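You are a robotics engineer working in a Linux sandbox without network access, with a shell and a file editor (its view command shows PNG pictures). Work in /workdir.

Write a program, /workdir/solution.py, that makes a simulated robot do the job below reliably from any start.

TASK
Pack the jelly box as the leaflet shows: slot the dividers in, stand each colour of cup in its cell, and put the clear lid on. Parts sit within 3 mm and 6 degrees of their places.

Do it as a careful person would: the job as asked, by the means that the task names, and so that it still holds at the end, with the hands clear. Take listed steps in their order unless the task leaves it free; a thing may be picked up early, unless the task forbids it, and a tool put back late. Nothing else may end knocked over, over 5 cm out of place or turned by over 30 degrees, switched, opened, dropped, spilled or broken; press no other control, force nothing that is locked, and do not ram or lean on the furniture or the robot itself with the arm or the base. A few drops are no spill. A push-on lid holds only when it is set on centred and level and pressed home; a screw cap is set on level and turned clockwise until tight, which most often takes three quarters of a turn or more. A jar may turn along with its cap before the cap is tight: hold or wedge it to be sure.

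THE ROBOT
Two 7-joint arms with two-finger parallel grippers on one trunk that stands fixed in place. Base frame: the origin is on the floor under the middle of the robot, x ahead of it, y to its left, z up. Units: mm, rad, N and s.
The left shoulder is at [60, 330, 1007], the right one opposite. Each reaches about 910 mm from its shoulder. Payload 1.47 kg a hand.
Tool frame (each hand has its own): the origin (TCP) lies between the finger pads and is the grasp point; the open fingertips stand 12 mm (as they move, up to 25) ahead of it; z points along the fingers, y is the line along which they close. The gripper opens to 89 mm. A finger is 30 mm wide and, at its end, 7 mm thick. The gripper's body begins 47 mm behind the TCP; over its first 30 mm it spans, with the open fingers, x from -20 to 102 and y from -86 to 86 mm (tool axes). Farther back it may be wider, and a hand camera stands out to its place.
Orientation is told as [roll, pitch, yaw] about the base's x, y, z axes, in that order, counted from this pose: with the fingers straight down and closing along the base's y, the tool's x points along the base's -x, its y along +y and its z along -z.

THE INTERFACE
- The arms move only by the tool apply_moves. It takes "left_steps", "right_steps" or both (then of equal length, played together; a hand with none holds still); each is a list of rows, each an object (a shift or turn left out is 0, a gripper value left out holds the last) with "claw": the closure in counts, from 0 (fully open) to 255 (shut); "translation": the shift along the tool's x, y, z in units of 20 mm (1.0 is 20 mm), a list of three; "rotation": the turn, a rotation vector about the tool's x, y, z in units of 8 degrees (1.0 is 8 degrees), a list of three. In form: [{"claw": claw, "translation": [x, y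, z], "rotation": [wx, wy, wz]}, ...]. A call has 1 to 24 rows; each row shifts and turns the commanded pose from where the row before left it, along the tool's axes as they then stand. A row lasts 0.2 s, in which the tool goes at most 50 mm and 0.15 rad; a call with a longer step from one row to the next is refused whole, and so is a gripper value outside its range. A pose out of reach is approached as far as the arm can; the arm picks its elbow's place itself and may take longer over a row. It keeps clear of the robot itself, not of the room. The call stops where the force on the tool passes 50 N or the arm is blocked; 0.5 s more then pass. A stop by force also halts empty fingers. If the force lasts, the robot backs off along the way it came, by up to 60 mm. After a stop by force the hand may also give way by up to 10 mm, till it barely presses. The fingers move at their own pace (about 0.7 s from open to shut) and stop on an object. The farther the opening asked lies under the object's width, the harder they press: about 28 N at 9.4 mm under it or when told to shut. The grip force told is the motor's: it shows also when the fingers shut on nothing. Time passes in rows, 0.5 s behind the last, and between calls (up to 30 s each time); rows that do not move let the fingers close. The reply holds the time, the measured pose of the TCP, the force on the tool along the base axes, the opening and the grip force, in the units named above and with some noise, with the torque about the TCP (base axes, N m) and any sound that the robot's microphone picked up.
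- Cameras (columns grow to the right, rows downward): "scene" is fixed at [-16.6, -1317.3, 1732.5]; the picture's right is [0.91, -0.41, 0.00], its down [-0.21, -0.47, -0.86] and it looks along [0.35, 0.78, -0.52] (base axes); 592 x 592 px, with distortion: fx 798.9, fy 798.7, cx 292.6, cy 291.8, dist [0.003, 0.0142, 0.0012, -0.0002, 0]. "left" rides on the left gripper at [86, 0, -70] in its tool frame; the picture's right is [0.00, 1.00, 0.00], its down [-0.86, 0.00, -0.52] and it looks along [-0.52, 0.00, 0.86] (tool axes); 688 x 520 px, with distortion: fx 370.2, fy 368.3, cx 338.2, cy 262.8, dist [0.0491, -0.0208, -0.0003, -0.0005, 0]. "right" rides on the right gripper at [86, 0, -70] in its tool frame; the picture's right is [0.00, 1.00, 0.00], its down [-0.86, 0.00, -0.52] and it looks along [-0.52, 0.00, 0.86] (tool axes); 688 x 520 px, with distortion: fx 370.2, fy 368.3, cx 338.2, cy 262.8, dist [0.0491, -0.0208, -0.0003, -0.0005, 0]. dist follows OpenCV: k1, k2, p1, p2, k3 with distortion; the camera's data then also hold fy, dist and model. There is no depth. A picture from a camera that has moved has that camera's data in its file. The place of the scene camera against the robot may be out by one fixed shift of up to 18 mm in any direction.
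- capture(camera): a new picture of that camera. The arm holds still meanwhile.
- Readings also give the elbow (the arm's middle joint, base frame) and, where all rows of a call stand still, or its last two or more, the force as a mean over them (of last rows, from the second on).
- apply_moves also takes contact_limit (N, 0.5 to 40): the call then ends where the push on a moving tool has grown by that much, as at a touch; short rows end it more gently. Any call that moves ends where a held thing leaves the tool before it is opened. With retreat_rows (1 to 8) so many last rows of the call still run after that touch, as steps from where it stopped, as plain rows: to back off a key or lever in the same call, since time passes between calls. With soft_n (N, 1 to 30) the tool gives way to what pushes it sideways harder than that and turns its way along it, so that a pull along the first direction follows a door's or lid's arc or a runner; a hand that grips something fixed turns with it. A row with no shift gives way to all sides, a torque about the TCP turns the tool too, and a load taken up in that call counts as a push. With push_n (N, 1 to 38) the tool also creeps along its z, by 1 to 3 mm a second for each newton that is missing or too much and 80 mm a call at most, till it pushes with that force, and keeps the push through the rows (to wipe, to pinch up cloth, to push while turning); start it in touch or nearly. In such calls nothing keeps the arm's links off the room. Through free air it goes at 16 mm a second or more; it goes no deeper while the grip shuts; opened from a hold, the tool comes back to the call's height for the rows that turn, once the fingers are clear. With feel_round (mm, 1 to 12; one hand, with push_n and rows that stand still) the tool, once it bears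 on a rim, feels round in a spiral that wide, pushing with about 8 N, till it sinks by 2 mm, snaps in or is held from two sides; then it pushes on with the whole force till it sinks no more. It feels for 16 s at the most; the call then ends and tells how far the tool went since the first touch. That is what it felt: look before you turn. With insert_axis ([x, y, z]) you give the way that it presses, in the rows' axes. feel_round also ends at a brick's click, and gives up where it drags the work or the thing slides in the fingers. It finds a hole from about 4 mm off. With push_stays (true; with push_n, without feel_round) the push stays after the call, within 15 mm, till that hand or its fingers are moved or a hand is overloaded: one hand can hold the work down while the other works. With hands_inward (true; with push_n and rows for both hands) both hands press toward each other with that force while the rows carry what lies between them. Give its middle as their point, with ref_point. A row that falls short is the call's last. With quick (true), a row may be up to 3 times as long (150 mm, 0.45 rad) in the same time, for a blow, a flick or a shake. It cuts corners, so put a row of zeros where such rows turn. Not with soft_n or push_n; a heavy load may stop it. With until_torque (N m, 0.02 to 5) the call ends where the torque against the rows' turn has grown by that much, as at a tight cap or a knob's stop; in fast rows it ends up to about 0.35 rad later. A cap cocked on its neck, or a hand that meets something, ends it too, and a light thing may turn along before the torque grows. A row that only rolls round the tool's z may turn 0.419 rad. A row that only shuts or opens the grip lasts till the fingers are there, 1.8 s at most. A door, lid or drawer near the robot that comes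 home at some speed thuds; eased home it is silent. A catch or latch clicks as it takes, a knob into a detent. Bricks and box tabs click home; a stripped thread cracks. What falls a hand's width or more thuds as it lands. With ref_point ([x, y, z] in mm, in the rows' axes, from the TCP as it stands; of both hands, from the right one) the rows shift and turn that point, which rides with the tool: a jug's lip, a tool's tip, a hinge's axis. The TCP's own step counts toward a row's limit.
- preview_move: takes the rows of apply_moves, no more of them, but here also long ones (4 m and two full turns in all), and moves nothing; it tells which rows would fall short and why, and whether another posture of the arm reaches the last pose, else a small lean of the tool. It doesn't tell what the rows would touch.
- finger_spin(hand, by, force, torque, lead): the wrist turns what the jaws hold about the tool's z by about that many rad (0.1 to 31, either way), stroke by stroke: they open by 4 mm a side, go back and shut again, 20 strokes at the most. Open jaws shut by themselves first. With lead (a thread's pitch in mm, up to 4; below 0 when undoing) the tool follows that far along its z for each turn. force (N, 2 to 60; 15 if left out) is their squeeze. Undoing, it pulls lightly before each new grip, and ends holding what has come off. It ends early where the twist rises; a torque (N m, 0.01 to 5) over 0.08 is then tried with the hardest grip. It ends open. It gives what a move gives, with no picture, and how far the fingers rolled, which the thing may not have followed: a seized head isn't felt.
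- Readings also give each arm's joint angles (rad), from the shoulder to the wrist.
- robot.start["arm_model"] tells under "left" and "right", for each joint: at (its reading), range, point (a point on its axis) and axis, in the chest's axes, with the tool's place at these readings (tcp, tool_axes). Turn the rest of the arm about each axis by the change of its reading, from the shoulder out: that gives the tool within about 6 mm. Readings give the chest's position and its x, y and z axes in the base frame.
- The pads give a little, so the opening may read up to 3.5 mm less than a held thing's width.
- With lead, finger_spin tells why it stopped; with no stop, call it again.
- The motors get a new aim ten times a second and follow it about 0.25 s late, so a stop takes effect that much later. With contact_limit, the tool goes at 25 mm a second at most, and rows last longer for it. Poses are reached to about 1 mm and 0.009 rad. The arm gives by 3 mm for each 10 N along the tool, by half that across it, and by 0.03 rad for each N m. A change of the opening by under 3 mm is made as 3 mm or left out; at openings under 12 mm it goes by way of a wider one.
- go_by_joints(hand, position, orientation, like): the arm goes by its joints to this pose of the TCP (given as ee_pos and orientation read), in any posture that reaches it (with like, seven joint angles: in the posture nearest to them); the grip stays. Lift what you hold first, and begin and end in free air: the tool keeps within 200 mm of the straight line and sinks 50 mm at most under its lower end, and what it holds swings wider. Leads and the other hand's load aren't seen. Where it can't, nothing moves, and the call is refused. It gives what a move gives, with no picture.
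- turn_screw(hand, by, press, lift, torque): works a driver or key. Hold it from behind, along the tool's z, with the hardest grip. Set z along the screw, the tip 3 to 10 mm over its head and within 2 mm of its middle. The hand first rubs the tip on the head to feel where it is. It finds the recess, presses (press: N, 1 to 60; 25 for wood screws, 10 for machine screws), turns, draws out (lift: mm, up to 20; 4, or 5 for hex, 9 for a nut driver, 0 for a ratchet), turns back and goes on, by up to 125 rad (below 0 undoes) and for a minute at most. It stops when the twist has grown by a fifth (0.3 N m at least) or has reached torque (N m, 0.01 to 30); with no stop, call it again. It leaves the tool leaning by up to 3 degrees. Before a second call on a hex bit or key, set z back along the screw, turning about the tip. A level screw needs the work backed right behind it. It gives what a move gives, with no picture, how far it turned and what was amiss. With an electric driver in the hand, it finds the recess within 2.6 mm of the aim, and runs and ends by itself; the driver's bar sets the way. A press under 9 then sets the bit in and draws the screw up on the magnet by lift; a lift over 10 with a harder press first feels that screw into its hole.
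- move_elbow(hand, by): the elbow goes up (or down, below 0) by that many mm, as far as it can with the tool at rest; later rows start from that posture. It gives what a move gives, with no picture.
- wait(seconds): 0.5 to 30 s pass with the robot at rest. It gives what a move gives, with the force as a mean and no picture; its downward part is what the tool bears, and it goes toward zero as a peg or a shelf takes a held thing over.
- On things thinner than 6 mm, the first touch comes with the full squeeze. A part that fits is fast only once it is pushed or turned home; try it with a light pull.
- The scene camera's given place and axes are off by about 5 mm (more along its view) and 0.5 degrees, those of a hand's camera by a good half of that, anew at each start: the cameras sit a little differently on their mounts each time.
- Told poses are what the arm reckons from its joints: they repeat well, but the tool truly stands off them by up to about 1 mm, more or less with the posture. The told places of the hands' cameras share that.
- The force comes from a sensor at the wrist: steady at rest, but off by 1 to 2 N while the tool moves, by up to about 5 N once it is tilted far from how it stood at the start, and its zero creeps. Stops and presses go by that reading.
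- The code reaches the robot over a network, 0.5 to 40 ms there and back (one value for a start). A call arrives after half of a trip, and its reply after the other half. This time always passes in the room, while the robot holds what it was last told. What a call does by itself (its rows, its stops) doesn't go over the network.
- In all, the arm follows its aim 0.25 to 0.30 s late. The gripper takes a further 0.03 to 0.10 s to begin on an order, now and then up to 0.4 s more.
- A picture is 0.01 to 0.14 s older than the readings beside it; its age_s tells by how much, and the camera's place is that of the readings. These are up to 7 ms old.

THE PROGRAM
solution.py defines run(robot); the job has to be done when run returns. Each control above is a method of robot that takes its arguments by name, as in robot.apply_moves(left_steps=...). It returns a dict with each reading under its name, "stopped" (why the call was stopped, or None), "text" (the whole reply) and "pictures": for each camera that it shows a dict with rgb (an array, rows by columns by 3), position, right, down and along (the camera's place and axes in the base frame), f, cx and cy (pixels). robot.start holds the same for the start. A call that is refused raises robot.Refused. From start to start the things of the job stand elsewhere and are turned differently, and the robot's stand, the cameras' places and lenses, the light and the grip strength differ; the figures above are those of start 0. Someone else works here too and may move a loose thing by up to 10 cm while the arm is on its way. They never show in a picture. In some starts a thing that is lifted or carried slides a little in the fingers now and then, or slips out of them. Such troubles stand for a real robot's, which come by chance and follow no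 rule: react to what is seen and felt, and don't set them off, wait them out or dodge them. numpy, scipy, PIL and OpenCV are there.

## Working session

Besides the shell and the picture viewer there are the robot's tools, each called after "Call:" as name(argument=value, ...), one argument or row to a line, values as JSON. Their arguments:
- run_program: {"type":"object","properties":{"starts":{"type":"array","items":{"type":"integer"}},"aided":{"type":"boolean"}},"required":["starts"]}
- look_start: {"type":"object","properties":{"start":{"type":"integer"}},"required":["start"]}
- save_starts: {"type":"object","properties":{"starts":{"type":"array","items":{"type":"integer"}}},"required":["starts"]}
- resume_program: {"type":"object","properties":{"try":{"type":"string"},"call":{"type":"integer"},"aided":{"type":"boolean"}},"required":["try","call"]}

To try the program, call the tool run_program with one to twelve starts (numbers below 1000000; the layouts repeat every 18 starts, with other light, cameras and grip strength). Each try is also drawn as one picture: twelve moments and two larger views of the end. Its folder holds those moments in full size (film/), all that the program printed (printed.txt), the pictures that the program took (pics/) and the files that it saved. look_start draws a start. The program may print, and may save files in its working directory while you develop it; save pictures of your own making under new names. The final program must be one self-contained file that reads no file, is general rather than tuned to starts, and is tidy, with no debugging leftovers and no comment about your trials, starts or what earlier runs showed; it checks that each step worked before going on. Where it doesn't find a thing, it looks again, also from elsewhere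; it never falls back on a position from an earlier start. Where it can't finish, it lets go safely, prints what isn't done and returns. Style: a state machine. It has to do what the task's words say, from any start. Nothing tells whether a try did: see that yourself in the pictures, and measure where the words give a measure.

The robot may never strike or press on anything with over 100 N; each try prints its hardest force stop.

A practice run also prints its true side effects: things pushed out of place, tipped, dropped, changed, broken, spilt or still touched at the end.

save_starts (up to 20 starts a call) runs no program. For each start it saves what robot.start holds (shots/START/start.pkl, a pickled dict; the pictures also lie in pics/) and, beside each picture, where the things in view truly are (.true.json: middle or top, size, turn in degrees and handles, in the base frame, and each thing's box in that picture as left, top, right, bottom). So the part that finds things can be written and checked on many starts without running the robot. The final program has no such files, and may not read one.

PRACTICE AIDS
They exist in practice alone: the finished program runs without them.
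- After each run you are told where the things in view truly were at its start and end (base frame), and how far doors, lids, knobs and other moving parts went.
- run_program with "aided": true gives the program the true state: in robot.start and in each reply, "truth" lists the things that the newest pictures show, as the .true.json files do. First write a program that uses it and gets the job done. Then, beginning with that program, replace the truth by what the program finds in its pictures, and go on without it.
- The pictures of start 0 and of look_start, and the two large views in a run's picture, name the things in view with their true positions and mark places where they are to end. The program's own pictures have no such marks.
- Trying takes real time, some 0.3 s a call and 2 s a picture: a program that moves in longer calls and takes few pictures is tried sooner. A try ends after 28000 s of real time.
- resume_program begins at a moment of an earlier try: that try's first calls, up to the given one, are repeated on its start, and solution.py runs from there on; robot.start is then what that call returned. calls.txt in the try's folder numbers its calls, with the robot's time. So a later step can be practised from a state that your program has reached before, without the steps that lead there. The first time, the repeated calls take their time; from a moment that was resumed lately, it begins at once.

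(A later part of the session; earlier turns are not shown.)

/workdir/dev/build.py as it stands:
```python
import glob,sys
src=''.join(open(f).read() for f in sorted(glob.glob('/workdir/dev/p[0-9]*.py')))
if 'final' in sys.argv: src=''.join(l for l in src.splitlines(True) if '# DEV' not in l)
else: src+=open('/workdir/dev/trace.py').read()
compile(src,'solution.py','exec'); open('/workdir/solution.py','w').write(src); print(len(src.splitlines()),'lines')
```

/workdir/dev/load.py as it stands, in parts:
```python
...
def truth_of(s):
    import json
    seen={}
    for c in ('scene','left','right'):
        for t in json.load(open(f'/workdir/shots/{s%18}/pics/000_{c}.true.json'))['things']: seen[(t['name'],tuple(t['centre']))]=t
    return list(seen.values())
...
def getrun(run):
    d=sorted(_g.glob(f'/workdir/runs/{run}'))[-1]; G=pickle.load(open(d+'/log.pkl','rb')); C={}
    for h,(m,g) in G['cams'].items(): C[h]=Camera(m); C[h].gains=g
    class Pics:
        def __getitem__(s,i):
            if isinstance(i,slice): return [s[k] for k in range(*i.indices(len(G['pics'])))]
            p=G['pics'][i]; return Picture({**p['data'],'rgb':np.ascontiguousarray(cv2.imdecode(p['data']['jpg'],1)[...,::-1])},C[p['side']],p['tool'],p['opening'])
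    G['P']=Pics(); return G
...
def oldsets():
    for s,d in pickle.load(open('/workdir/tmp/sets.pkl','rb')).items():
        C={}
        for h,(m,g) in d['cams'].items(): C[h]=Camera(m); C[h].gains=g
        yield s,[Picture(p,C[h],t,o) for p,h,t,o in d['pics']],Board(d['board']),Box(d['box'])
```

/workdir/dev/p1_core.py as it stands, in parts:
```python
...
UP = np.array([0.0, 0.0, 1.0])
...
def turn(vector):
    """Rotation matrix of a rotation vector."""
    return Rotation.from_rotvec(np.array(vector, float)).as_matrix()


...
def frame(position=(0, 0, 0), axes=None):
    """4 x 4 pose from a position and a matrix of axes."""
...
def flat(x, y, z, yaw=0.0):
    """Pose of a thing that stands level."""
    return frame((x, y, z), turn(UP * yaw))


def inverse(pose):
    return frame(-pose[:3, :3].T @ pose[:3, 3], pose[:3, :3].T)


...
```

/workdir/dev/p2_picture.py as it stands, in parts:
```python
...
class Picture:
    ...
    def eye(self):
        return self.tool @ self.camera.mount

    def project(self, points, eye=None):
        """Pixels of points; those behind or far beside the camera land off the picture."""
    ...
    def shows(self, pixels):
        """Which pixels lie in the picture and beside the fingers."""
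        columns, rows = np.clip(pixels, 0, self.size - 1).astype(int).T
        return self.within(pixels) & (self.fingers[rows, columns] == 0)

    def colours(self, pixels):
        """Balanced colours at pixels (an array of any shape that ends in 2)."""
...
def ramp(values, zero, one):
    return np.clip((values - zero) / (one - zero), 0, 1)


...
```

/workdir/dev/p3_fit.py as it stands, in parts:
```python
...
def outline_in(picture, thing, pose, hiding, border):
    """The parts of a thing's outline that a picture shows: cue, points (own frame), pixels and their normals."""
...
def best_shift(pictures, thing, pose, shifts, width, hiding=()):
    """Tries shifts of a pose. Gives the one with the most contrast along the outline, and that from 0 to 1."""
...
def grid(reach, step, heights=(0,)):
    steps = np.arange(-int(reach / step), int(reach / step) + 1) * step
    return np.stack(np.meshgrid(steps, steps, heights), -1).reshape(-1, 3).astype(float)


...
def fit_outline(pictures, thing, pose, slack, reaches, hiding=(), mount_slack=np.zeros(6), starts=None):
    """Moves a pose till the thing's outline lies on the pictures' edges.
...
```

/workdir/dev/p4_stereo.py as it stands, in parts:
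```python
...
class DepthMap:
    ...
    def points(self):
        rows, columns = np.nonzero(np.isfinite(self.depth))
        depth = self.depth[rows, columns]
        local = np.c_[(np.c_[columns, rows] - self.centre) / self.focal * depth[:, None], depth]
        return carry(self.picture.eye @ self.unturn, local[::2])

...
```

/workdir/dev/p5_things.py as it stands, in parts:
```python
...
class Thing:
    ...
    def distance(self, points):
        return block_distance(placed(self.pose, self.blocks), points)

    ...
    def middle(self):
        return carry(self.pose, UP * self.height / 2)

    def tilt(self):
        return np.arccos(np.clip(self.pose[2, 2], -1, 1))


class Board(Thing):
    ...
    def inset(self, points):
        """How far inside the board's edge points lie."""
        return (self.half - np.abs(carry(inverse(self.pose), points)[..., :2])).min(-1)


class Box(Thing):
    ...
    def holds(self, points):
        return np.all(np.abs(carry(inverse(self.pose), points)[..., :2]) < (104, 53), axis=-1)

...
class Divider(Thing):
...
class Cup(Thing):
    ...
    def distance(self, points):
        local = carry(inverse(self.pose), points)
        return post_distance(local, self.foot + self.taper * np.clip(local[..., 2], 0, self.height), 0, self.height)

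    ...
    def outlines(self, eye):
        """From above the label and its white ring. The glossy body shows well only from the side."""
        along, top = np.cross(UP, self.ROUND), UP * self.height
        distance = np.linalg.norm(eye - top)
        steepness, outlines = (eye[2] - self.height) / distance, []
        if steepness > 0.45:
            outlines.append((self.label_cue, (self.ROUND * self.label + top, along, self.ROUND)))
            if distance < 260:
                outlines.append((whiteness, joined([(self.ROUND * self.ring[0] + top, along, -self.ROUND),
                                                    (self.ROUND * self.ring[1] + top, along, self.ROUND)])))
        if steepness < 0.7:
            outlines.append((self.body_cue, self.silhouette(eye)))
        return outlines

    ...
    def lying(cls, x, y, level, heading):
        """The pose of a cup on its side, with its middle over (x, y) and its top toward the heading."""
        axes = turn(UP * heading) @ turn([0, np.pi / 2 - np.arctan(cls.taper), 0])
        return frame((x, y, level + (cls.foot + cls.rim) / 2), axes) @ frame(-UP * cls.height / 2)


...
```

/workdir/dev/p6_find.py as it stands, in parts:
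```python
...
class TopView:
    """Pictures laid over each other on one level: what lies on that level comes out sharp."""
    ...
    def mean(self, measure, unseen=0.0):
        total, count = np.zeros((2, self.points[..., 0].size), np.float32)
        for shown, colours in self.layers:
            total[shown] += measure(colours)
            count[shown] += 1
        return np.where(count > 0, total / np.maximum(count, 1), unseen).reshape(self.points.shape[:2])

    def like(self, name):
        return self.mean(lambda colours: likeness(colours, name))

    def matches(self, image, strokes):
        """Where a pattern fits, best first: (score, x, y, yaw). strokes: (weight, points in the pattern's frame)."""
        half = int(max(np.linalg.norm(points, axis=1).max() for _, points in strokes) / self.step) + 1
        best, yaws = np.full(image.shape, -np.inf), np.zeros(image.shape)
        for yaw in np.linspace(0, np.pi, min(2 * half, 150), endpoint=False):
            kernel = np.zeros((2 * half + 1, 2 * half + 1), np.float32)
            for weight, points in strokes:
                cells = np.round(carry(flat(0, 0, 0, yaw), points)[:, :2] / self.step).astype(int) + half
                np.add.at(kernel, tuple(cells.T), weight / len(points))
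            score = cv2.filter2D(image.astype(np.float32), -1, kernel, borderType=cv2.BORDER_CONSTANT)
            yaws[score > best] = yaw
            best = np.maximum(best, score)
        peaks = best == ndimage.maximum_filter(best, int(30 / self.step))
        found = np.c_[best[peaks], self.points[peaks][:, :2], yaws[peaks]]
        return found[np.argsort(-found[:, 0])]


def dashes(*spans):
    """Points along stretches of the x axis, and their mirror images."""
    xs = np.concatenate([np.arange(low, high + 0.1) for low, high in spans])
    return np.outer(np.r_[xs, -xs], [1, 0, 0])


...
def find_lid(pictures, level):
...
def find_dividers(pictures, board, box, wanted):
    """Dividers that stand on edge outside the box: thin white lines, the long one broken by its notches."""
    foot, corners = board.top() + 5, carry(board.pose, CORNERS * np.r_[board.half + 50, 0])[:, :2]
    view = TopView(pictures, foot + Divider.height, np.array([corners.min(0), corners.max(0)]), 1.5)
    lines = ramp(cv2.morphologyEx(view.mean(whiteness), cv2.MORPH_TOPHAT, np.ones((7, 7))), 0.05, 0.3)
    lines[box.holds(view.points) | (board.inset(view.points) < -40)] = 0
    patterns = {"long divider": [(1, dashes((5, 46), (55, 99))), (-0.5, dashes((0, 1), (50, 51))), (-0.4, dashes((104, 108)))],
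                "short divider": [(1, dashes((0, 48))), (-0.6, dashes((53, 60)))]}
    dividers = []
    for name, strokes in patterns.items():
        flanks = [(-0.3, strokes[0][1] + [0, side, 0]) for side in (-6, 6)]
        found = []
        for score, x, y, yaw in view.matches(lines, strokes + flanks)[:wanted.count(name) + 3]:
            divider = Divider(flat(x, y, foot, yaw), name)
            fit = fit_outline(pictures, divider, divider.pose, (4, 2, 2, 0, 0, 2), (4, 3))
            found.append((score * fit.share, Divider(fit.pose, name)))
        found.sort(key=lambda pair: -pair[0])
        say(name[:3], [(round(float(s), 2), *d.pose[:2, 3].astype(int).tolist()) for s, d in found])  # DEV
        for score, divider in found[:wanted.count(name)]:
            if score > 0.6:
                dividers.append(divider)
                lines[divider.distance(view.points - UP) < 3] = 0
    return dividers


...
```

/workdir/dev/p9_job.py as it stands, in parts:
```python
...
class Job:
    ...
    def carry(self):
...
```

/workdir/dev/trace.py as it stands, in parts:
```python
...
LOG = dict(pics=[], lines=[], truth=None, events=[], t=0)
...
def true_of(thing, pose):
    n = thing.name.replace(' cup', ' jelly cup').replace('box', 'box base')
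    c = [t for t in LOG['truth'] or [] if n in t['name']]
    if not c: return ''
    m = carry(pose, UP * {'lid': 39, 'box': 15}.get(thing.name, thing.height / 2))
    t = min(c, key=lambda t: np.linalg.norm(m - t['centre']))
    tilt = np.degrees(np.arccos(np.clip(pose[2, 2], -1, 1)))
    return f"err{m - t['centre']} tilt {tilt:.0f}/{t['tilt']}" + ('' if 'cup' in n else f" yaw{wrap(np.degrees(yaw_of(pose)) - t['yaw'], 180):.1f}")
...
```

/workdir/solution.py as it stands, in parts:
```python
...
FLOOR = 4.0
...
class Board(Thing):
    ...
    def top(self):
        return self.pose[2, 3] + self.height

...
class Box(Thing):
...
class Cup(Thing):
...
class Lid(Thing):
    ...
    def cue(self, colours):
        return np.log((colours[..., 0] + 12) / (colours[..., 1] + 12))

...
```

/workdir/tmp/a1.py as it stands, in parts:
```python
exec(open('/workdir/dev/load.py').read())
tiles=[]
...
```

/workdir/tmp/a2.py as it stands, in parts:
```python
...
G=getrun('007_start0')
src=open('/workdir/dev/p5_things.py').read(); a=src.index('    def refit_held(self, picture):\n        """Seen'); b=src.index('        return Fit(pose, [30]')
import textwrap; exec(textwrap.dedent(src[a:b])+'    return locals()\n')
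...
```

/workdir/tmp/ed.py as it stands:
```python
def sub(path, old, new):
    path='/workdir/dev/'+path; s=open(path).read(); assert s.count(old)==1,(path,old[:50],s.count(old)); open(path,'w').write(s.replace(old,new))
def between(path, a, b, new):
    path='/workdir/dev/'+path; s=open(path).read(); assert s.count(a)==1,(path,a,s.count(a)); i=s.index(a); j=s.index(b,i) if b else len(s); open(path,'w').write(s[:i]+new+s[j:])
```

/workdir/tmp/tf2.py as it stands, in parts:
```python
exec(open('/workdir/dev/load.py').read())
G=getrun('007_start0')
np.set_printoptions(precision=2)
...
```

View /workdir/tmp/m.png

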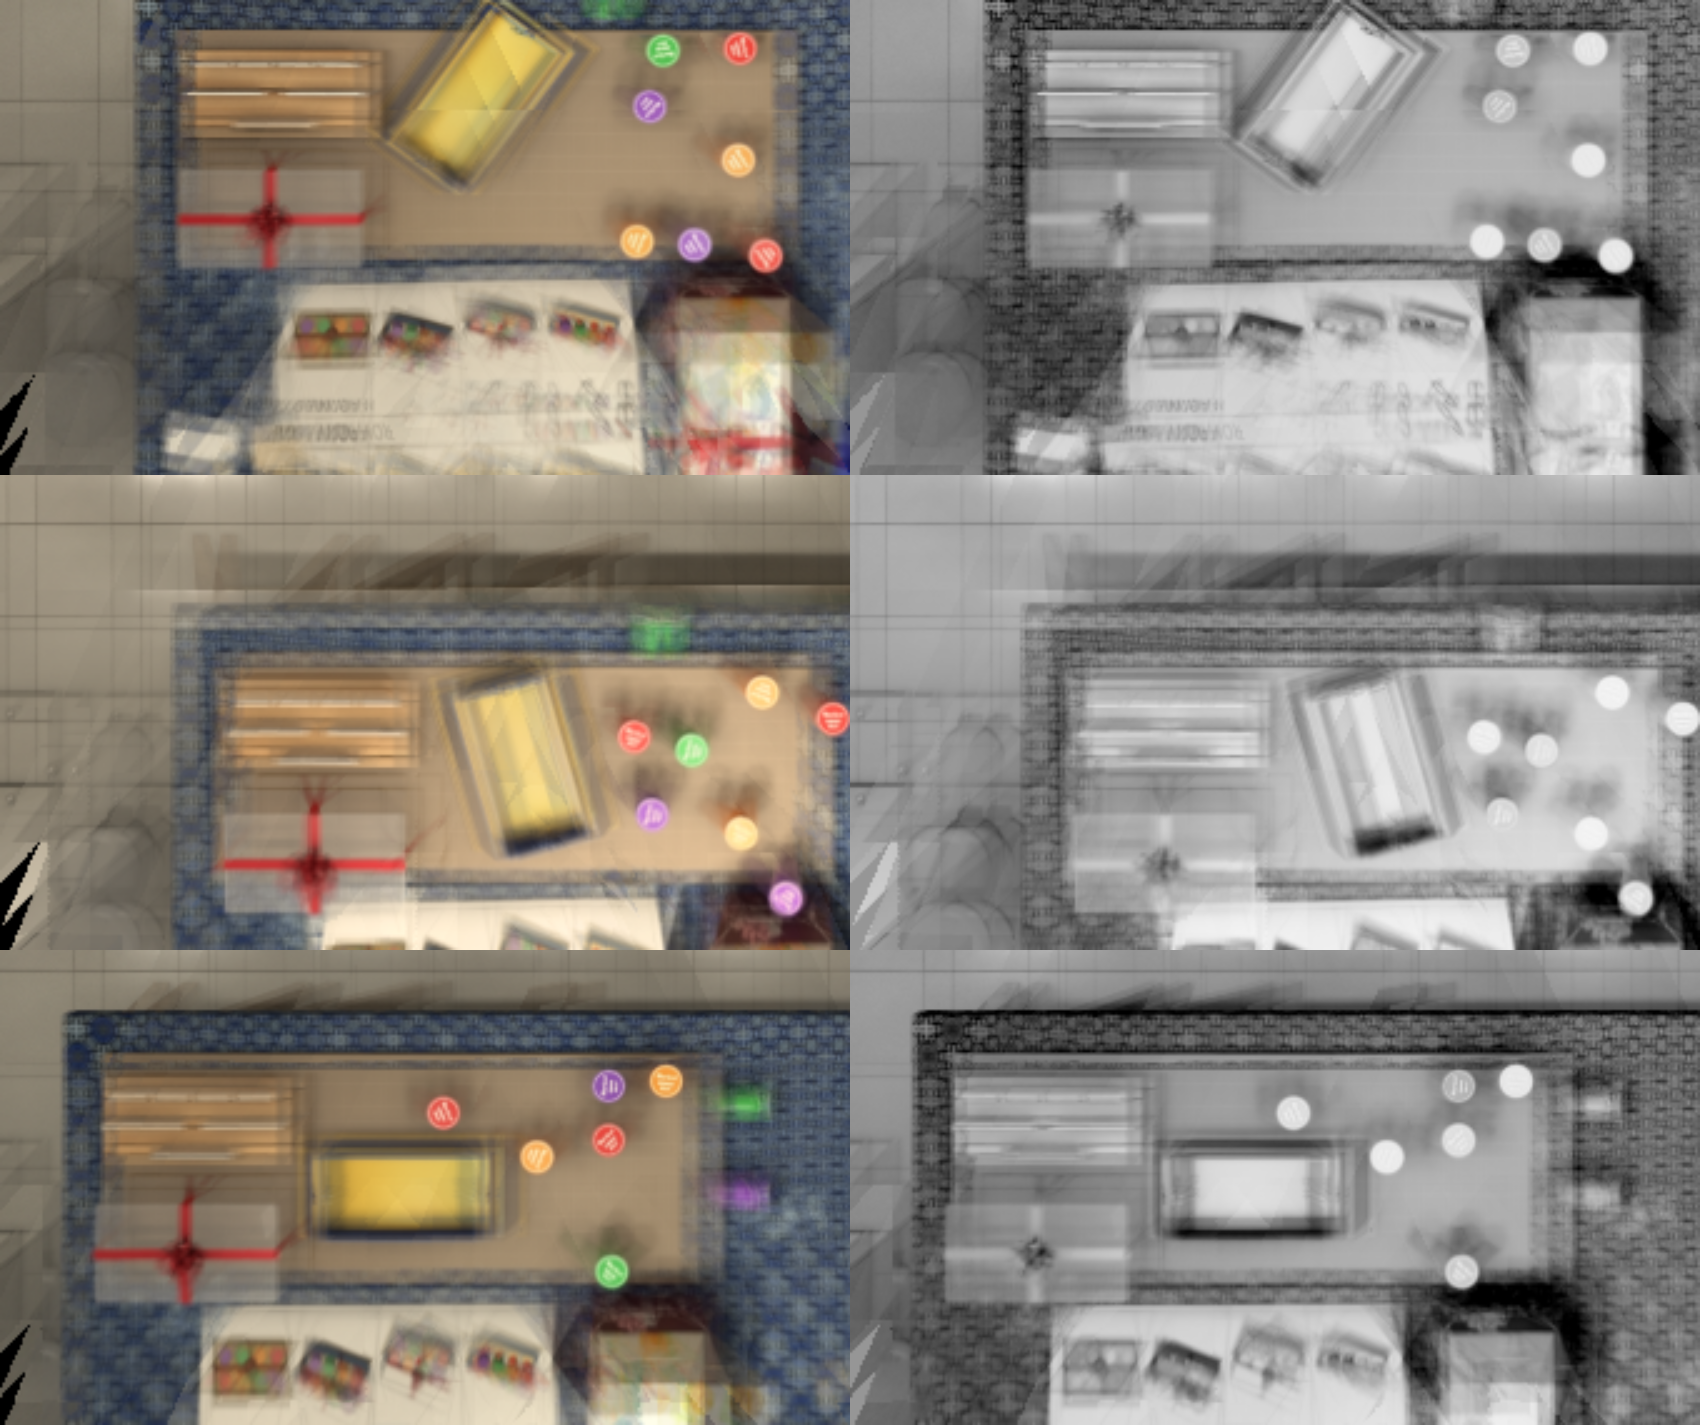

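```bash
cd /workdir && python3 - <<'E'
exec(open('/workdir/tmp/ed.py').read())
sub('p6_find.py','''    def matches(self, image, strokes):''','''    def peaks(self, image, least):
        """Where an image has its peaks, highest first."""
        peaks = (image == ndimage.maximum_filter(image, int(27 / self.step))) & (image > least)
        return self.points[peaks][np.argsort(-image[peaks])]

    def discs(self, radius):
        """How sharply the colour changes all round a circle about each point, from 0 to 1."""
        image = np.dstack([self.mean(lambda colours: np.log(colours[:, k] + 12)) for k in range(3)])
        rims = [[ndimage.shift(image, way * reach / self.step, order=1) for reach in (radius - 3, radius + 3)]
                for way in Cup.ROUND[::3]]
        return np.mean([np.minimum(np.linalg.norm(inner - outer, axis=2) / 0.3, 1) for inner, outer in rims], axis=0)

    def matches(self, image, strokes):''')
between('p6_find.py','    patterns = {"long divider"',None,'''    patterns = {"long divider": [(1, dashes((5, 46), (55, 99))), (-0.9, dashes((104, 108)))],
                "short divider": [(1, dashes((0, 48))), (-0.6, dashes((53, 60)))]}
    dividers = []
    for name, strokes in patterns.items():
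        flanks = [(-0.3, strokes[0][1] + [0, side, 0]) for side in (-6, 6)]
        for _ in range(wanted.count(name)):
            found = []
            for score, x, y, yaw in view.matches(lines, strokes + flanks)[:2]:
                divider = Divider(flat(x, y, foot, yaw), name)
                fit = fit_outline(pictures, divider, divider.pose, (4, 2, 2, 0, 0, 2), (4, 3))
                found.append((score * fit.share, Divider(fit.pose, name)))
            score, divider = max(found, key=lambda pair: pair[0])
            say(name[:3], [round(float(s), 2) for s, d in found])  # DEV
            if score < 0.6:
                break
            dividers.append(divider)
            lines[divider.distance(view.points - UP) < 3] = 0
    return dividers


def find_cups(pictures, board, box, seated):
    """Makes up two cups of each colour with those already seated: first those whose labels plainly face up."""
    cups = [thing for thing in seated if isinstance(thing, Cup)]

    def missing(colour):
        return sum(cup.colour == colour for cup in cups) < 2

    def unclaimed(point):
        return board.inset(point) > -150 and all(np.linalg.norm((point - cup.middle())[:2]) > 20 for cup in cups)

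    def admit(found, least):
        say([(c.colour[:3], round(np.degrees(c.tilt())), round(float(s), 2)) for s, c in sorted(found, key=lambda p: -p[0])[:10] if s > 0.1])  # DEV
        for score, cup in sorted(found, key=lambda pair: -pair[0]):
            if score > least and missing(cup.colour) and unclaimed(cup.middle()):
                cups.append(cup)

    tops, sides = [TopView(pictures, board.top() + height) for height in (Cup.height, 14)]
    labels = [labelled_cup(pictures, spot, board, box) for spot in filter(unclaimed, tops.peaks(tops.discs(Cup.label), 0.75))]
    admit(labels, 0.8)
    for colour in filter(missing, COLOURS):
        patches = ndimage.gaussian_filter(np.maximum(tops.like(colour), sides.like(colour)), 3)
        spots = [cup.middle() for _, cup in labels if cup.colour == colour][:4] + list(sides.peaks(patches, 0.12))
        admit([cup_at(pictures, colour, spot, board, box) for spot in list(filter(unclaimed, spots))[:9]], 0.6)
    return [cup for cup in cups if cup not in seated]


def showing(pictures, spot):
    return [picture for picture in pictures if picture.shows(picture.project(spot[None]))[0]]


def ground_at(spot, board, box):
    """The height on which a thing would lie at a spot."""
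    return board.top() + FLOOR * box.holds(spot) if board.inset(spot) > 0 else board.pose[2, 3]


def best_cup(pictures, colour, poses, reach):
    """How well a cup near one of the poses explains the pictures, and that cup."""
    found = []
    for pose in poses:
        pose, score = best_shift(pictures, Cup(pose, colour), pose, grid(reach, 3.0), 2.5)
        cup = Cup(pose, colour)
        filling = cup.fillings(pictures)[colour]
        found.append((score * (ramp(filling, 0.02, 0.12) if cup.tilt() < 0.3 else ramp(filling, 0.1, 0.4)), cup))
    return max(found, key=lambda pair: pair[0])


def labelled_cup(pictures, spot, board, box):
    pictures, pose = showing(pictures, spot), flat(*spot[:2], ground_at(spot, board, box))
    fillings = Cup(pose, COLOURS[0]).fillings(pictures)
    return best_cup(pictures, max(fillings, key=fillings.get), [pose], 3)


def cup_at(pictures, colour, spot, board, box):
    x, y, level = *spot[:2], ground_at(spot, board, box)
    levels = (level, level + Divider.height) if box.holds(spot) else (level,)
    poses = [flat(x, y, level), frame((x, y, level + Cup.height), turn([np.pi, 0, 0]))]
    poses += [Cup.lying(x, y, level, heading) for level in levels for heading in np.radians(np.arange(0, 360, 22.5))]
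    return best_cup(showing(pictures, spot), colour, poses, 15)
''')
E
cat > tmp/tf.py <<'E'
exec(open('/workdir/dev/load.py').read())
import sys,time
out=[]
def say(*a): out.append(' '.join(map(str,a)))
def check(things,s):
    T=[t for t in truth_of(s) if any(k in t['name'] for k in ('cup','divider','lid')) and 'holder' not in t['name']]; LOG['truth']=T
    print(' '.join(out).replace("'","")); out.clear()
    print('  =>',s,len(things),'of',len(T),'worst',sorted([(round(float(min(np.linalg.norm(carry(x.pose,UP*{'lid':39}.get(x.name,x.height/2))-t['centre']) for t in T if x.name.replace(' cup',' jelly cup') in t['name'])),1),x.name,round(np.degrees(x.tilt()))) for x in things])[-2:],round(time.process_time()))
def finders(P,board,box,s):
    check(find_dividers(P,board,box,['long divider']+['short divider']*3)+find_cups(P,board,box,[])+find_lid(P,box.pose[2,3]),s)
G=getrun('007_start0'); e=[e for e in G['events'] if e['kind']=='world'][0]
finders(G['P'][0:24],Board(e['board']),Box(e['box']),0)
for s,P,board,box in oldsets(): finders(P,board,box,s)
E
python3 tmp/tf.py
```

```text
lon [0.84, 0.63] sho [0.93, 0.88] sho [0.92, 0.81] sho [0.81, 0.45] [(gre, 0, 1.0), (gre, 0, 1.0), (gre, 0, 1.0), (red, 0, 0.98), (red, 0, 0.95), (pur, 0, 0.92), (pur, 0, 0.92), (pur, 0, 0.92), (pur, 0, 0.92), (pur, 0, 0.92)] [(ora, 0, 0.73), (ora, 0, 0.73), (ora, 0, 0.73), (ora, 0, 0.73), (ora, 0, 0.72), (ora, 0, 0.66), (ora, 0, 0.26), (ora, 0, 0.19)]
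  => 0 13 of 13 worst [(2.8, 'purple cup', 0), (3.2, 'green cup', 0)] 21
lon [0.78, 0.6] sho [0.75, 0.82] sho [0.75, 0.69] sho [0.69, 0.43] [(gre, 0, 1.0), (gre, 0, 1.0), (gre, 0, 1.0), (pur, 0, 0.99), (gre, 0, 0.97), (gre, 0, 0.95), (gre, 0, 0.95), (red, 0, 0.88), (red, 0, 0.88), (red, 0, 0.88)] [(ora, 84, 0.81), (ora, 0, 0.65), (ora, 0, 0.65), (ora, 0, 0.65), (ora, 0, 0.65), (ora, 0, 0.65), (ora, 0, 0.22), (ora, 84, 0.21), (ora, 0, 0.15)] [(red, 84, 0.92), (red, 84, 0.54), (red, 84, 0.47), (red, 0, 0.33), (red, 0, 0.23), (red, 0, 0.23), (red, 0, 0.23), (red, 0, 0.19), (red, 0, 0.17)]
  => 2 13 of 13 worst [(3.7, 'red cup', 84), (6.4, 'orange cup', 0)] 41
lon [0.83, 0.69] sho [1.0, 0.96] sho [0.96, 1.0] sho [0.96, 0.43] [(gre, 0, 1.0), (red, 0, 1.0), (gre, 0, 1.0), (gre, 0, 1.0), (red, 0, 1.0), (gre, 0, 1.0), (red, 0, 0.97), (red, 0, 0.97), (red, 0, 0.97), (red, 0, 0.95)] [(gre, 84, 0.95), (gre, 0, 0.29), (gre, 0, 0.2), (gre, 0, 0.2), (gre, 0, 0.15)]
  => 3 13 of 13 worst [(2.2, 'red cup', 0), (2.8, 'purple cup', 0)] 52
lon [0.95, 0.71] sho [1.0, 0.99] sho [0.93, 0.89] sho [0.89, 0.44] [(red, 0, 1.0), (red, 0, 1.0), (gre, 0, 0.99), (gre, 0, 0.99), (red, 0, 0.98), (red, 0, 0.98), (gre, 0, 0.96), (gre, 0, 0.94), (gre, 0, 0.94), (gre, 0, 0.94)] [(pur, 84, 0.86)] [(ora, 84, 0.87), (ora, 0, 0.3), (ora, 0, 0.14), (ora, 0, 0.14), (ora, 0, 0.13)]
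  => 7 13 of 13 worst [(2.0, 'orange cup', 0), (2.2, 'green cup', 0)] 70
lon [0.97, 0.75] sho [1.0, 1.0] sho [1.0, 1.0] sho [1.0, 0.44] [(red, 0, 1.0), (pur, 0, 0.99), (pur, 0, 0.99), (pur, 0, 0.99), (red, 0, 0.96), (red, 0, 0.96), (red, 0, 0.95), (red, 0, 0.94), (ora, 0, 0.91), (ora, 0, 0.91)] [(gre, 0, 1.0), (gre, 0, 0.99), (gre, 0, 0.32), (gre, 0, 0.26), (gre, 0, 0.23), (gre, 0, 0.21), (gre, 0, 0.17), (gre, 0, 0.17)] [(ora, 0, 0.74), (ora, 0, 0.74), (ora, 0, 0.31), (ora, 0, 0.24), (ora, 0, 0.15), (ora, 0, 0.15), (ora, 0, 0.13), (ora, 0, 0.11)]
  => 12 13 of 13 worst [(1.4, 'red cup', 0), (2.2, 'green cup', 0)] 89
lon [0.98, 0.76] sho [0.98, 0.99] sho [0.98, 0.97] sho [0.97, 0.24] [(red, 0, 1.0), (red, 0, 1.0), (red, 0, 1.0), (gre, 0, 0.89), (ora, 0, 0.71), (pur, 0, 0.6), (pur, 0, 0.6), (pur, 0, 0.6), (pur, 0, 0.6), (pur, 0, 0.6)] [(pur, 0, 0.56), (pur, 0, 0.56), (pur, 0, 0.56), (pur, 0, 0.56), (pur, 0, 0.56), (pur, 0, 0.55)] [(gre, 84, 0.8), (gre, 0, 0.3), (gre, 0, 0.3), (gre, 0, 0.23), (gre, 0, 0.21), (gre, 0, 0.15), (gre, 0, 0.15), (gre, 0, 0.14), (gre, 84, 0.11)] [(ora, 0, 0.71), (ora, 0, 0.71), (ora, 0, 0.54), (ora, 0, 0.54), (ora, 0, 0.31), (ora, 0, 0.3), (ora, 0, 0.24), (ora, 0, 0.23)]
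  => 14 10 of 13 worst [(2.0, 'lid', 1), (2.2, 'green cup', 0)] 110
lon [0.97, 0.73] sho [1.0, 0.96] sho [0.96, 0.94] sho [0.94, 0.53] [(ora, 0, 1.0), (red, 0, 1.0), (red, 0, 1.0), (red, 0, 1.0), (ora, 0, 1.0), (ora, 0, 1.0), (pur, 0, 1.0), (pur, 0, 1.0), (pur, 0, 1.0), (pur, 0, 1.0)] [(pur, 84, 0.95)] [(gre, 84, 0.9), (gre, 0, 0.29), (gre, 0, 0.21), (gre, 0, 0.19), (gre, 0, 0.18), (gre, 0, 0.16), (gre, 0, 0.14), (gre, 0, 0.14), (gre, 0, 0.11)]
  => 16 13 of 13 worst [(2.2, 'green cup', 0), (2.4, 'green cup', 84)] 126
```

```bash
cd /workdir && cat > tmp/a1.py <<'E'
exec(open('/workdir/dev/load.py').read())
np.set_printoptions(precision=2)
tiles=[]
for s,P,board,box in oldsets():
    if s not in (14,2): continue
    for t in truth_of(s):
        if 'cup' not in t['name'] or t['tilt']>10 or t['name'][0] not in 'po': continue
        c=np.array(t['centre'],float); cup=Cup(flat(*c[:2],769),t['name'].split()[0]); Q=showing(P,c); cup.pose,sc=best_shift(Q,cup,cup.pose,grid(3,1),2.5); R=[]
        for p in Q[::2]:
            e=carry(inverse(cup.pose),p.eye[:3,3])-UP*46
            R.append((round(float(e[2]/np.linalg.norm(e)),2),[(cue.__name__[0],round(float(np.clip((cue(p.colours(px-2.5*n))-cue(p.colours(px+2.5*n)))/.25,-.5,1).mean()),2)) for cue,_,px,n in outline_in(p,cup,cup.pose,(),2)]))
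        print(s,cup.name,round(sc,2),{k[:3]:round(float(v),2) for k,v in cup.fillings(Q).items()},str(R).replace("'",""))
E
python3 tmp/a1.py
```

```text
2 purple cup 0.77 {'pur': 0.77, 'gre': 0.0, 'ora': 0.0, 'red': 0.11} [(0.53, [(l, 1.0), (b, 0.23)]), (0.71, [(l, 1.0)]), (0.87, [(l, 0.98)]), (0.73, [(l, 1.0)])]
2 orange cup 0.64 {'pur': 0.0, 'gre': 0.0, 'ora': 0.5, 'red': 0.1} [(0.7, [(l, 0.98), (b, 0.21)]), (0.85, [(l, 1.0)]), (0.64, [(l, 0.72), (b, 0.62)]), (0.57, [(l, 0.8), (b, 0.46)])]
2 purple cup 0.95 {'pur': 0.63, 'gre': 0.0, 'ora': 0.0, 'red': 0.0} [(0.69, [(l, 1.0), (b, 0.61)]), (0.9, [(l, 0.98)]), (0.97, [(l, 0.99)]), (0.91, [(l, 1.0)]), (0.86, [(l, 1.0)])]
14 orange cup 0.73 {'pur': 0.0, 'gre': 0.0, 'ora': 0.37, 'red': 0.0} [(0.62, [(l, 0.27), (b, 0.45)]), (0.8, [(l, 0.62)]), (0.94, [(l, 0.94)]), (0.86, [(l, 1.0)]), (0.75, [(l, 0.77)])]
14 purple cup 0.6 {'pur': 0.48, 'gre': 0.0, 'ora': 0.0, 'red': 0.13} [(0.68, [(l, 0.7), (b, 0.27)]), (0.64, [(l, 0.84), (b, 0.32)]), (0.75, [(l, 0.88)]), (0.82, [(l, 1.0)]), (0.66, [(l, 0.84), (b, 0.34)])]
14 orange cup 0.54 {'pur': 0.0, 'gre': 0.0, 'ora': 0.59, 'red': 0.0} [(0.6, [(l, 0.16), (b, 0.36)]), (0.65, [(l, 0.55), (b, 0.57)]), (0.8, [(l, 0.74)]), (0.73, [(l, 0.9)]), (0.62, [(l, 0.65), (b, 0.59)])]
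14 purple cup 0.58 {'pur': 0.34, 'gre': 0.0, 'ora': 0.0, 'red': 0.05} [(0.53, [(l, 0.95), (b, 0.18)]), (0.59, [(l, 1.0), (b, 0.27)]), (0.72, [(l, 1.0)])]
```

```bash
cd /workdir && python3 - <<'E'
exec(open('/workdir/tmp/ed.py').read())
between('p6_find.py','    def discs(self, radius):','    def matches(self','''    def discs(self, radius):
        """How sharply the colour changes all round a circle about each point, from 0 to 1."""
        image = np.dstack([self.mean(lambda colours: np.log(colours[:, k] + 12)) for k in range(3)])
        changes = []
        for way in Cup.ROUND[::3]:
            inner, outer, beyond = [ndimage.shift(image, way * (radius + by) / self.step, order=1) for by in (-2.5, 2.5, 7.5)]
            changes.append(np.linalg.norm(inner - outer, axis=2) - np.linalg.norm(outer - beyond, axis=2))
        return np.tanh(np.array(changes) / 0.2).mean(0)

''')
sub('p5_things.py','        if steepness < 0.7:\n','        if steepness < (0.7 if distance < 260 else 0.45):\n')
E
cat > tmp/a1.py <<'E'
exec(open('/workdir/dev/load.py').read())
G=getrun('007_start0'); W=[e for e in G['events'] if e['kind']=='world']
sets=list(oldsets())+[(0,G['P'][0:24] if e['n']<60 else G['P'][e['n']-22:e['n']],Board(e['board']),Box(e['box'])) for e in W[:3]]
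for s,P,board,box in sets:
    v=TopView(P,815); d=v.discs(Cup.label); T=[t for t in truth_of(s) if 'cup' in t['name'] and t['tilt']<10]; R=[]
    for q in [q for q in v.peaks(d,0.2) if board.inset(q)>-150][:12]:
        i=np.round((q[:2]-v.corner)/3).astype(int); e=min(np.linalg.norm(q[:2]-t['centre'][:2]) for t in T)
        f=Cup(flat(*q[:2],769),'red').fillings(showing(P,q)); c=max(f,key=f.get)
        R.append(f"{d[tuple(i)]:.2f}{c[0]}{f[c]:.1f}"+(f'({e:.0f})' if e<8 else 'X'))
    print(s,len(T),' '.join(R))
E
python3 tmp/a1.py
```

```text
2 6 0.98p0.6(1) 0.97r0.7(1) 0.94g0.9(1) 0.93g0.9(2) 0.93o0.4(6) 0.74p0.8(2) 0.71p0.0X 0.68p0.0X 0.67r1.0X 0.65p0.0X 0.62p0.0X 0.60p0.0X
3 7 0.99r0.7(1) 0.96o0.4(2) 0.95p0.7(1) 0.88p0.7(2) 0.87o0.5(1) 0.85r0.8(2) 0.68g0.9(1) 0.64o0.0X 0.62r0.3X 0.61r0.9X 0.59p0.0X 0.59p0.0X
7 6 1.00g0.8(1) 1.00o0.5(1) 0.98p0.6(0) 0.96r0.8(2) 0.95r0.8(2) 0.94g0.8(2) 0.67p0.0X 0.60r0.9X 0.59p0.0X 0.57r0.5X 0.55r0.1X 0.55p0.0X
12 8 0.97p0.7(1) 0.96g0.8(1) 0.93o0.4(2) 0.91o0.6(2) 0.88r0.8(2) 0.84r0.8(1) 0.77p0.8(4) 0.69g0.8X 0.64r0.2X 0.64p0.0X 0.63p0.0X 0.62p0.0X
14 7 0.98p0.4(1) 0.94r0.8(1) 0.88g0.7(1) 0.87o0.6(1) 0.86o0.3(3) 0.80p0.5(3) 0.80r0.7(1) 0.62p0.0X 0.61p0.0X 0.55r1.0X 0.55r0.0X 0.54r0.0X
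16 6 1.00p0.7(0) 0.99g0.9(1) 0.99o0.3(0) 0.99r0.7(1) 0.98o0.5(1) 0.92r0.8(1) 0.63p0.0X 0.59p0.0X 0.58p0.1X 0.57r0.9X 0.56p0.0X 0.55p0.0X
0 8 1.00o0.2(1) 0.99p0.6(2) 0.99g0.8(1) 0.98o0.6(0) 0.97g0.7(1) 0.96p0.7(2) 0.89r0.6(1) 0.86r0.6(1) 0.71p0.0X 0.60r0.6X 0.59p0.0X 0.58r0.6X
0 8 0.99g0.8(1) 0.99o0.1(1) 0.99g0.8(1) 0.97p0.7(2) 0.95p0.7(2) 0.95o0.6(0) 0.90r0.6(2) 0.87r0.7(1) 0.70p0.0X 0.69p0.0X 0.68r1.0X 0.66p0.0X
0 8 1.00o0.3(1) 1.00p0.6(1) 0.99o0.6(0) 0.98g0.9(1) 0.98g0.9(1) 0.97p0.7(2) 0.90r0.6(1) 0.85r0.7(1) 0.64r0.4X 0.63p0.0X 0.62p0.0X 0.61p0.0X
```

```bash
cd /workdir && python3 - <<'E'
exec(open('/workdir/tmp/ed.py').read())
between('p6_find.py','def find_cups(','def showing(','''def find_cups(pictures, board, box, seated):
    """Makes up two cups of each colour with those already seated: first those whose labels plainly face up."""
    cups = [thing for thing in seated if isinstance(thing, Cup)]

    def missing(colour):
        return sum(cup.colour == colour for cup in cups) < 2

    def unclaimed(point):
        return board.inset(point) > -150 and all(np.linalg.norm((point - cup.middle())[:2]) > 20 for cup in cups)

    def admit(found, least):
        say([(c.colour[:3], round(np.degrees(c.tilt())), round(float(s), 2)) for s, c in sorted(found, key=lambda p: -p[0])[:10] if s > 0.3])  # DEV
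        for score, cup in sorted(found, key=lambda pair: -pair[0]):
            if score > least and missing(cup.colour) and unclaimed(cup.middle()):
                cups.append(cup)

    tops, sides = [TopView(pictures, board.top() + height) for height in (Cup.height, 14)]
    admit([labelled_cup(pictures, spot, board, box) for spot in filter(unclaimed, tops.peaks(tops.discs(Cup.label), 0.77))], 0.5)
    for colour in filter(missing, COLOURS):
        patches = ndimage.gaussian_filter(np.maximum(tops.like(colour), sides.like(colour)), 3)
        spots = list(filter(unclaimed, sides.peaks(patches, 0.12)))[:8]
        admit([cup_at(pictures, colour, spot, board, box) for spot in spots], 0.6)
    return [cup for cup in cups if cup not in seated]


''')
E
python3 tmp/tf.py && python3 dev/build.py
```

```text
lon [0.84, 0.63] sho [0.93, 0.88] sho [0.92, 0.81] sho [0.81, 0.45] [(gre, 0, 1.0), (gre, 0, 1.0), (red, 0, 0.98), (pur, 0, 0.97), (red, 0, 0.95), (ora, 0, 0.93), (pur, 0, 0.92), (ora, 0, 0.78)]
  => 0 13 of 13 worst [(2.8, 'purple cup', 0), (3.0, 'orange cup', 0)] 11
lon [0.78, 0.6] sho [0.75, 0.82] sho [0.75, 0.69] sho [0.69, 0.43] [(gre, 0, 1.0), (gre, 0, 1.0), (red, 0, 0.98), (ora, 0, 0.82), (pur, 0, 0.75)] [(pur, 0, 0.99)] [(ora, 84, 0.81), (ora, 0, 0.35), (ora, 0, 0.31), (ora, 0, 0.3)] [(red, 84, 0.92), (red, 84, 0.54), (red, 0, 0.52), (red, 0, 0.42), (red, 0, 0.37), (red, 0, 0.36)]
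  => 2 13 of 13 worst [(3.7, 'red cup', 84), (9.5, 'purple cup', 0)] 26
lon [0.83, 0.69] sho [1.0, 0.96] sho [0.96, 1.0] sho [0.96, 0.43] [(red, 0, 1.0), (red, 0, 1.0), (pur, 0, 1.0), (ora, 0, 0.97), (ora, 0, 0.96), (pur, 0, 0.88)] [(gre, 0, 1.0), (gre, 84, 0.95), (gre, 0, 0.43), (gre, 0, 0.33)]
  => 3 13 of 13 worst [(2.2, 'red cup', 0), (2.8, 'purple cup', 0)] 43
lon [0.95, 0.71] sho [1.0, 0.99] sho [0.93, 0.89] sho [0.89, 0.44] [(gre, 0, 1.0), (red, 0, 1.0), (red, 0, 1.0), (gre, 0, 1.0), (pur, 0, 0.99), (ora, 0, 0.93)] [(pur, 84, 0.86)] [(ora, 84, 0.87), (ora, 0, 0.43)]
  => 7 13 of 13 worst [(2.0, 'green cup', 0), (2.0, 'orange cup', 0)] 65
lon [0.97, 0.75] sho [1.0, 1.0] sho [1.0, 1.0] sho [1.0, 0.44] [(red, 0, 1.0), (red, 0, 1.0), (gre, 0, 1.0), (ora, 0, 0.95), (pur, 0, 0.9), (ora, 0, 0.9)] [(pur, 0, 0.99)] [(gre, 0, 1.0), (gre, 0, 0.54), (gre, 0, 0.35), (gre, 0, 0.33)]
  => 12 13 of 13 worst [(1.4, 'red cup', 0), (3.2, 'red cup', 0)] 82
lon [0.98, 0.76] sho [0.98, 0.99] sho [0.98, 0.97] sho [0.97, 0.24] [(pur, 0, 1.0), (red, 0, 1.0), (red, 0, 1.0), (gre, 0, 0.99), (pur, 0, 0.8), (ora, 0, 0.76), (ora, 0, 0.63)] [(gre, 84, 0.81), (gre, 0, 0.62), (gre, 0, 0.45), (gre, 0, 0.35), (gre, 0, 0.3)]
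  => 14 13 of 13 worst [(2.8, 'purple cup', 0), (4.1, 'orange cup', 0)] 97
lon [0.97, 0.73] sho [1.0, 0.96] sho [0.96, 0.94] sho [0.94, 0.53] [(gre, 0, 1.0), (ora, 0, 1.0), (red, 0, 1.0), (red, 0, 1.0), (pur, 0, 1.0), (ora, 0, 0.99)] [(pur, 84, 0.95)] [(gre, 84, 0.9), (gre, 0, 0.47), (gre, 0, 0.36)]
  => 16 13 of 13 worst [(1.5, 'short divider', 0), (2.4, 'green cup', 84)] 114
1767 lines
```

Call:
run_program(
  starts=[0,2],
  aided=true,
)

```text
start 0: the program ran to its end; ended at 2883 s after 2500 calls; force stops 0; side effects: jelly cup1 on the floor; picture: runs/008_start0/film.png
truly, at the start (base frame, mm): blue gift box base middle [628.0, 16.0, 784.0], turned -90.0 degrees; long divider middle [501.0, -238.0, 789.0], turned -90.0 degrees; short divider middle [537.0, -178.0, 789.0], turned -90.0 degrees; short divider middle [536.0, -298.0, 789.0], turned -90.0 degrees; short divider middle [573.0, -238.0, 789.0], turned -90.0 degrees; red jelly cup middle [507.0, 169.0, 792.0], turned 91.0 degrees; orange jelly cup middle [533.0, 72.0, 792.0], turned -79.0 degrees; green jelly cup middle [689.0, 328.0, 792.0], turned -157.0 degrees; purple jelly cup middle [475.0, 99.0, 792.0], turned 167.0 degrees; red jelly cup middle [480.0, 286.0, 792.0], turned 165.0 degrees; orange jelly cup middle [689.0, 257.0, 792.0], turned -146.0 degrees; green jelly cup middle [505.0, 11.0, 792.0], turned 88.0 degrees; purple jelly cup middle [495.0, -72.0, 792.0], turned 140.0 degrees; clear lid middle [680.0, -239.0, 808.0], turned -90.0 degrees; divider holder middle [537.0, -238.0, 777.0], turned -90.0 degrees; brown work board middle [608.0, 17.0, 764.0], turned -90.0 degrees
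truly, at the end (base frame, mm): blue gift box base middle [630.0, 17.0, 784.0], turned -90.0 degrees; long divider middle [630.0, 18.0, 788.0], turned 89.0 degrees; short divider middle [630.0, 18.0, 788.0], turned 3.0 degrees; short divider middle [629.0, -33.0, 788.0], turned -176.0 degrees; short divider middle [630.0, 68.0, 788.0], turned -10.0 degrees; red jelly cup middle [610.0, 100.0, 796.0], turned -132.0 degrees; purple jelly cup middle [604.0, -59.0, 796.0], turned 168.0 degrees; red jelly cup middle [480.0, 286.0, 792.0], turned 165.0 degrees; orange jelly cup middle [604.0, 44.0, 796.0], turned 78.0 degrees; green jelly cup middle [604.0, -12.0, 796.0], turned -52.0 degrees; purple jelly cup middle [495.0, -72.0, 792.0], turned 140.0 degrees; clear lid middle [680.0, -239.0, 808.0], turned -90.0 degrees
setback: the box is out of reach
setback: the orange cup has slipped out of the fingers
setback: the fingers missed the orange cup
setback: the fingers missed the orange cup
Not done: red cup, red cup, orange cup, green cup, purple cup, lid

start 2: the program ran to its end; ended at 2505 s after 2222 calls; force stops 0; side effects: none; picture: runs/008_start2/film.png
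truly, at the start (base frame, mm): blue gift box base middle [608.0, 123.0, 784.0], turned 3.0 degrees; long divider middle [499.0, -95.0, 789.0], turned -90.0 degrees; short divider middle [535.0, -35.0, 789.0], turned -90.0 degrees; short divider middle [535.0, -155.0, 789.0], turned -90.0 degrees; short divider middle [571.0, -95.0, 789.0], turned -90.0 degrees; red jelly cup middle [419.0, 474.0, 777.0], turned 59.0 degrees; orange jelly cup middle [426.0, 195.0, 777.0], turned 60.0 degrees; green jelly cup middle [471.0, 303.0, 792.0], turned 96.0 degrees; purple jelly cup middle [679.0, 477.0, 792.0], turned 21.0 degrees; red jelly cup middle [727.0, 360.0, 792.0], turned 29.0 degrees; orange jelly cup middle [672.0, 553.0, 783.0], turned 23.0 degrees; green jelly cup middle [524.0, 493.0, 792.0], turned 86.0 degrees; purple jelly cup middle [461.0, 376.0, 792.0], turned 103.0 degrees; clear lid middle [678.0, -95.0, 808.0], turned -90.0 degrees; divider holder middle [535.0, -95.0, 777.0], turned -90.0 degrees; brown work board middle [605.0, 160.0, 764.0], turned -90.0 degrees
truly, at the end (base frame, mm): blue gift box base middle [609.0, 122.0, 784.0], turned 3.0 degrees; long divider middle [609.0, 121.0, 788.0], turned 4.0 degrees; short divider middle [609.0, 121.0, 788.0], turned -90.0 degrees; short divider middle [559.0, 118.0, 788.0], turned 90.0 degrees; short divider middle [659.0, 125.0, 788.0], turned -86.0 degrees; red jelly cup middle [419.0, 474.0, 777.0], turned 59.0 degrees; orange jelly cup middle [426.0, 195.0, 777.0], turned 60.0 degrees; green jelly cup middle [589.0, 146.0, 796.0], turned -163.0 degrees; purple jelly cup middle [531.0, 143.0, 796.0], turned -30.0 degrees; red jelly cup middle [727.0, 360.0, 792.0], turned 29.0 degrees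; orange jelly cup middle [672.0, 553.0, 783.0], turned 23.0 degrees; green jelly cup middle [524.0, 493.0, 792.0], turned 86.0 degrees; purple jelly cup middle [461.0, 376.0, 792.0], turned 103.0 degrees; clear lid middle [678.0, -95.0, 808.0], turned -90.0 degrees
setback: no way to get hold of: short divider
setback: the fingers missed the green cup
Not done: green cup, orange cup, red cup, red cup, orange cup, green cup, purple cup, lid
```

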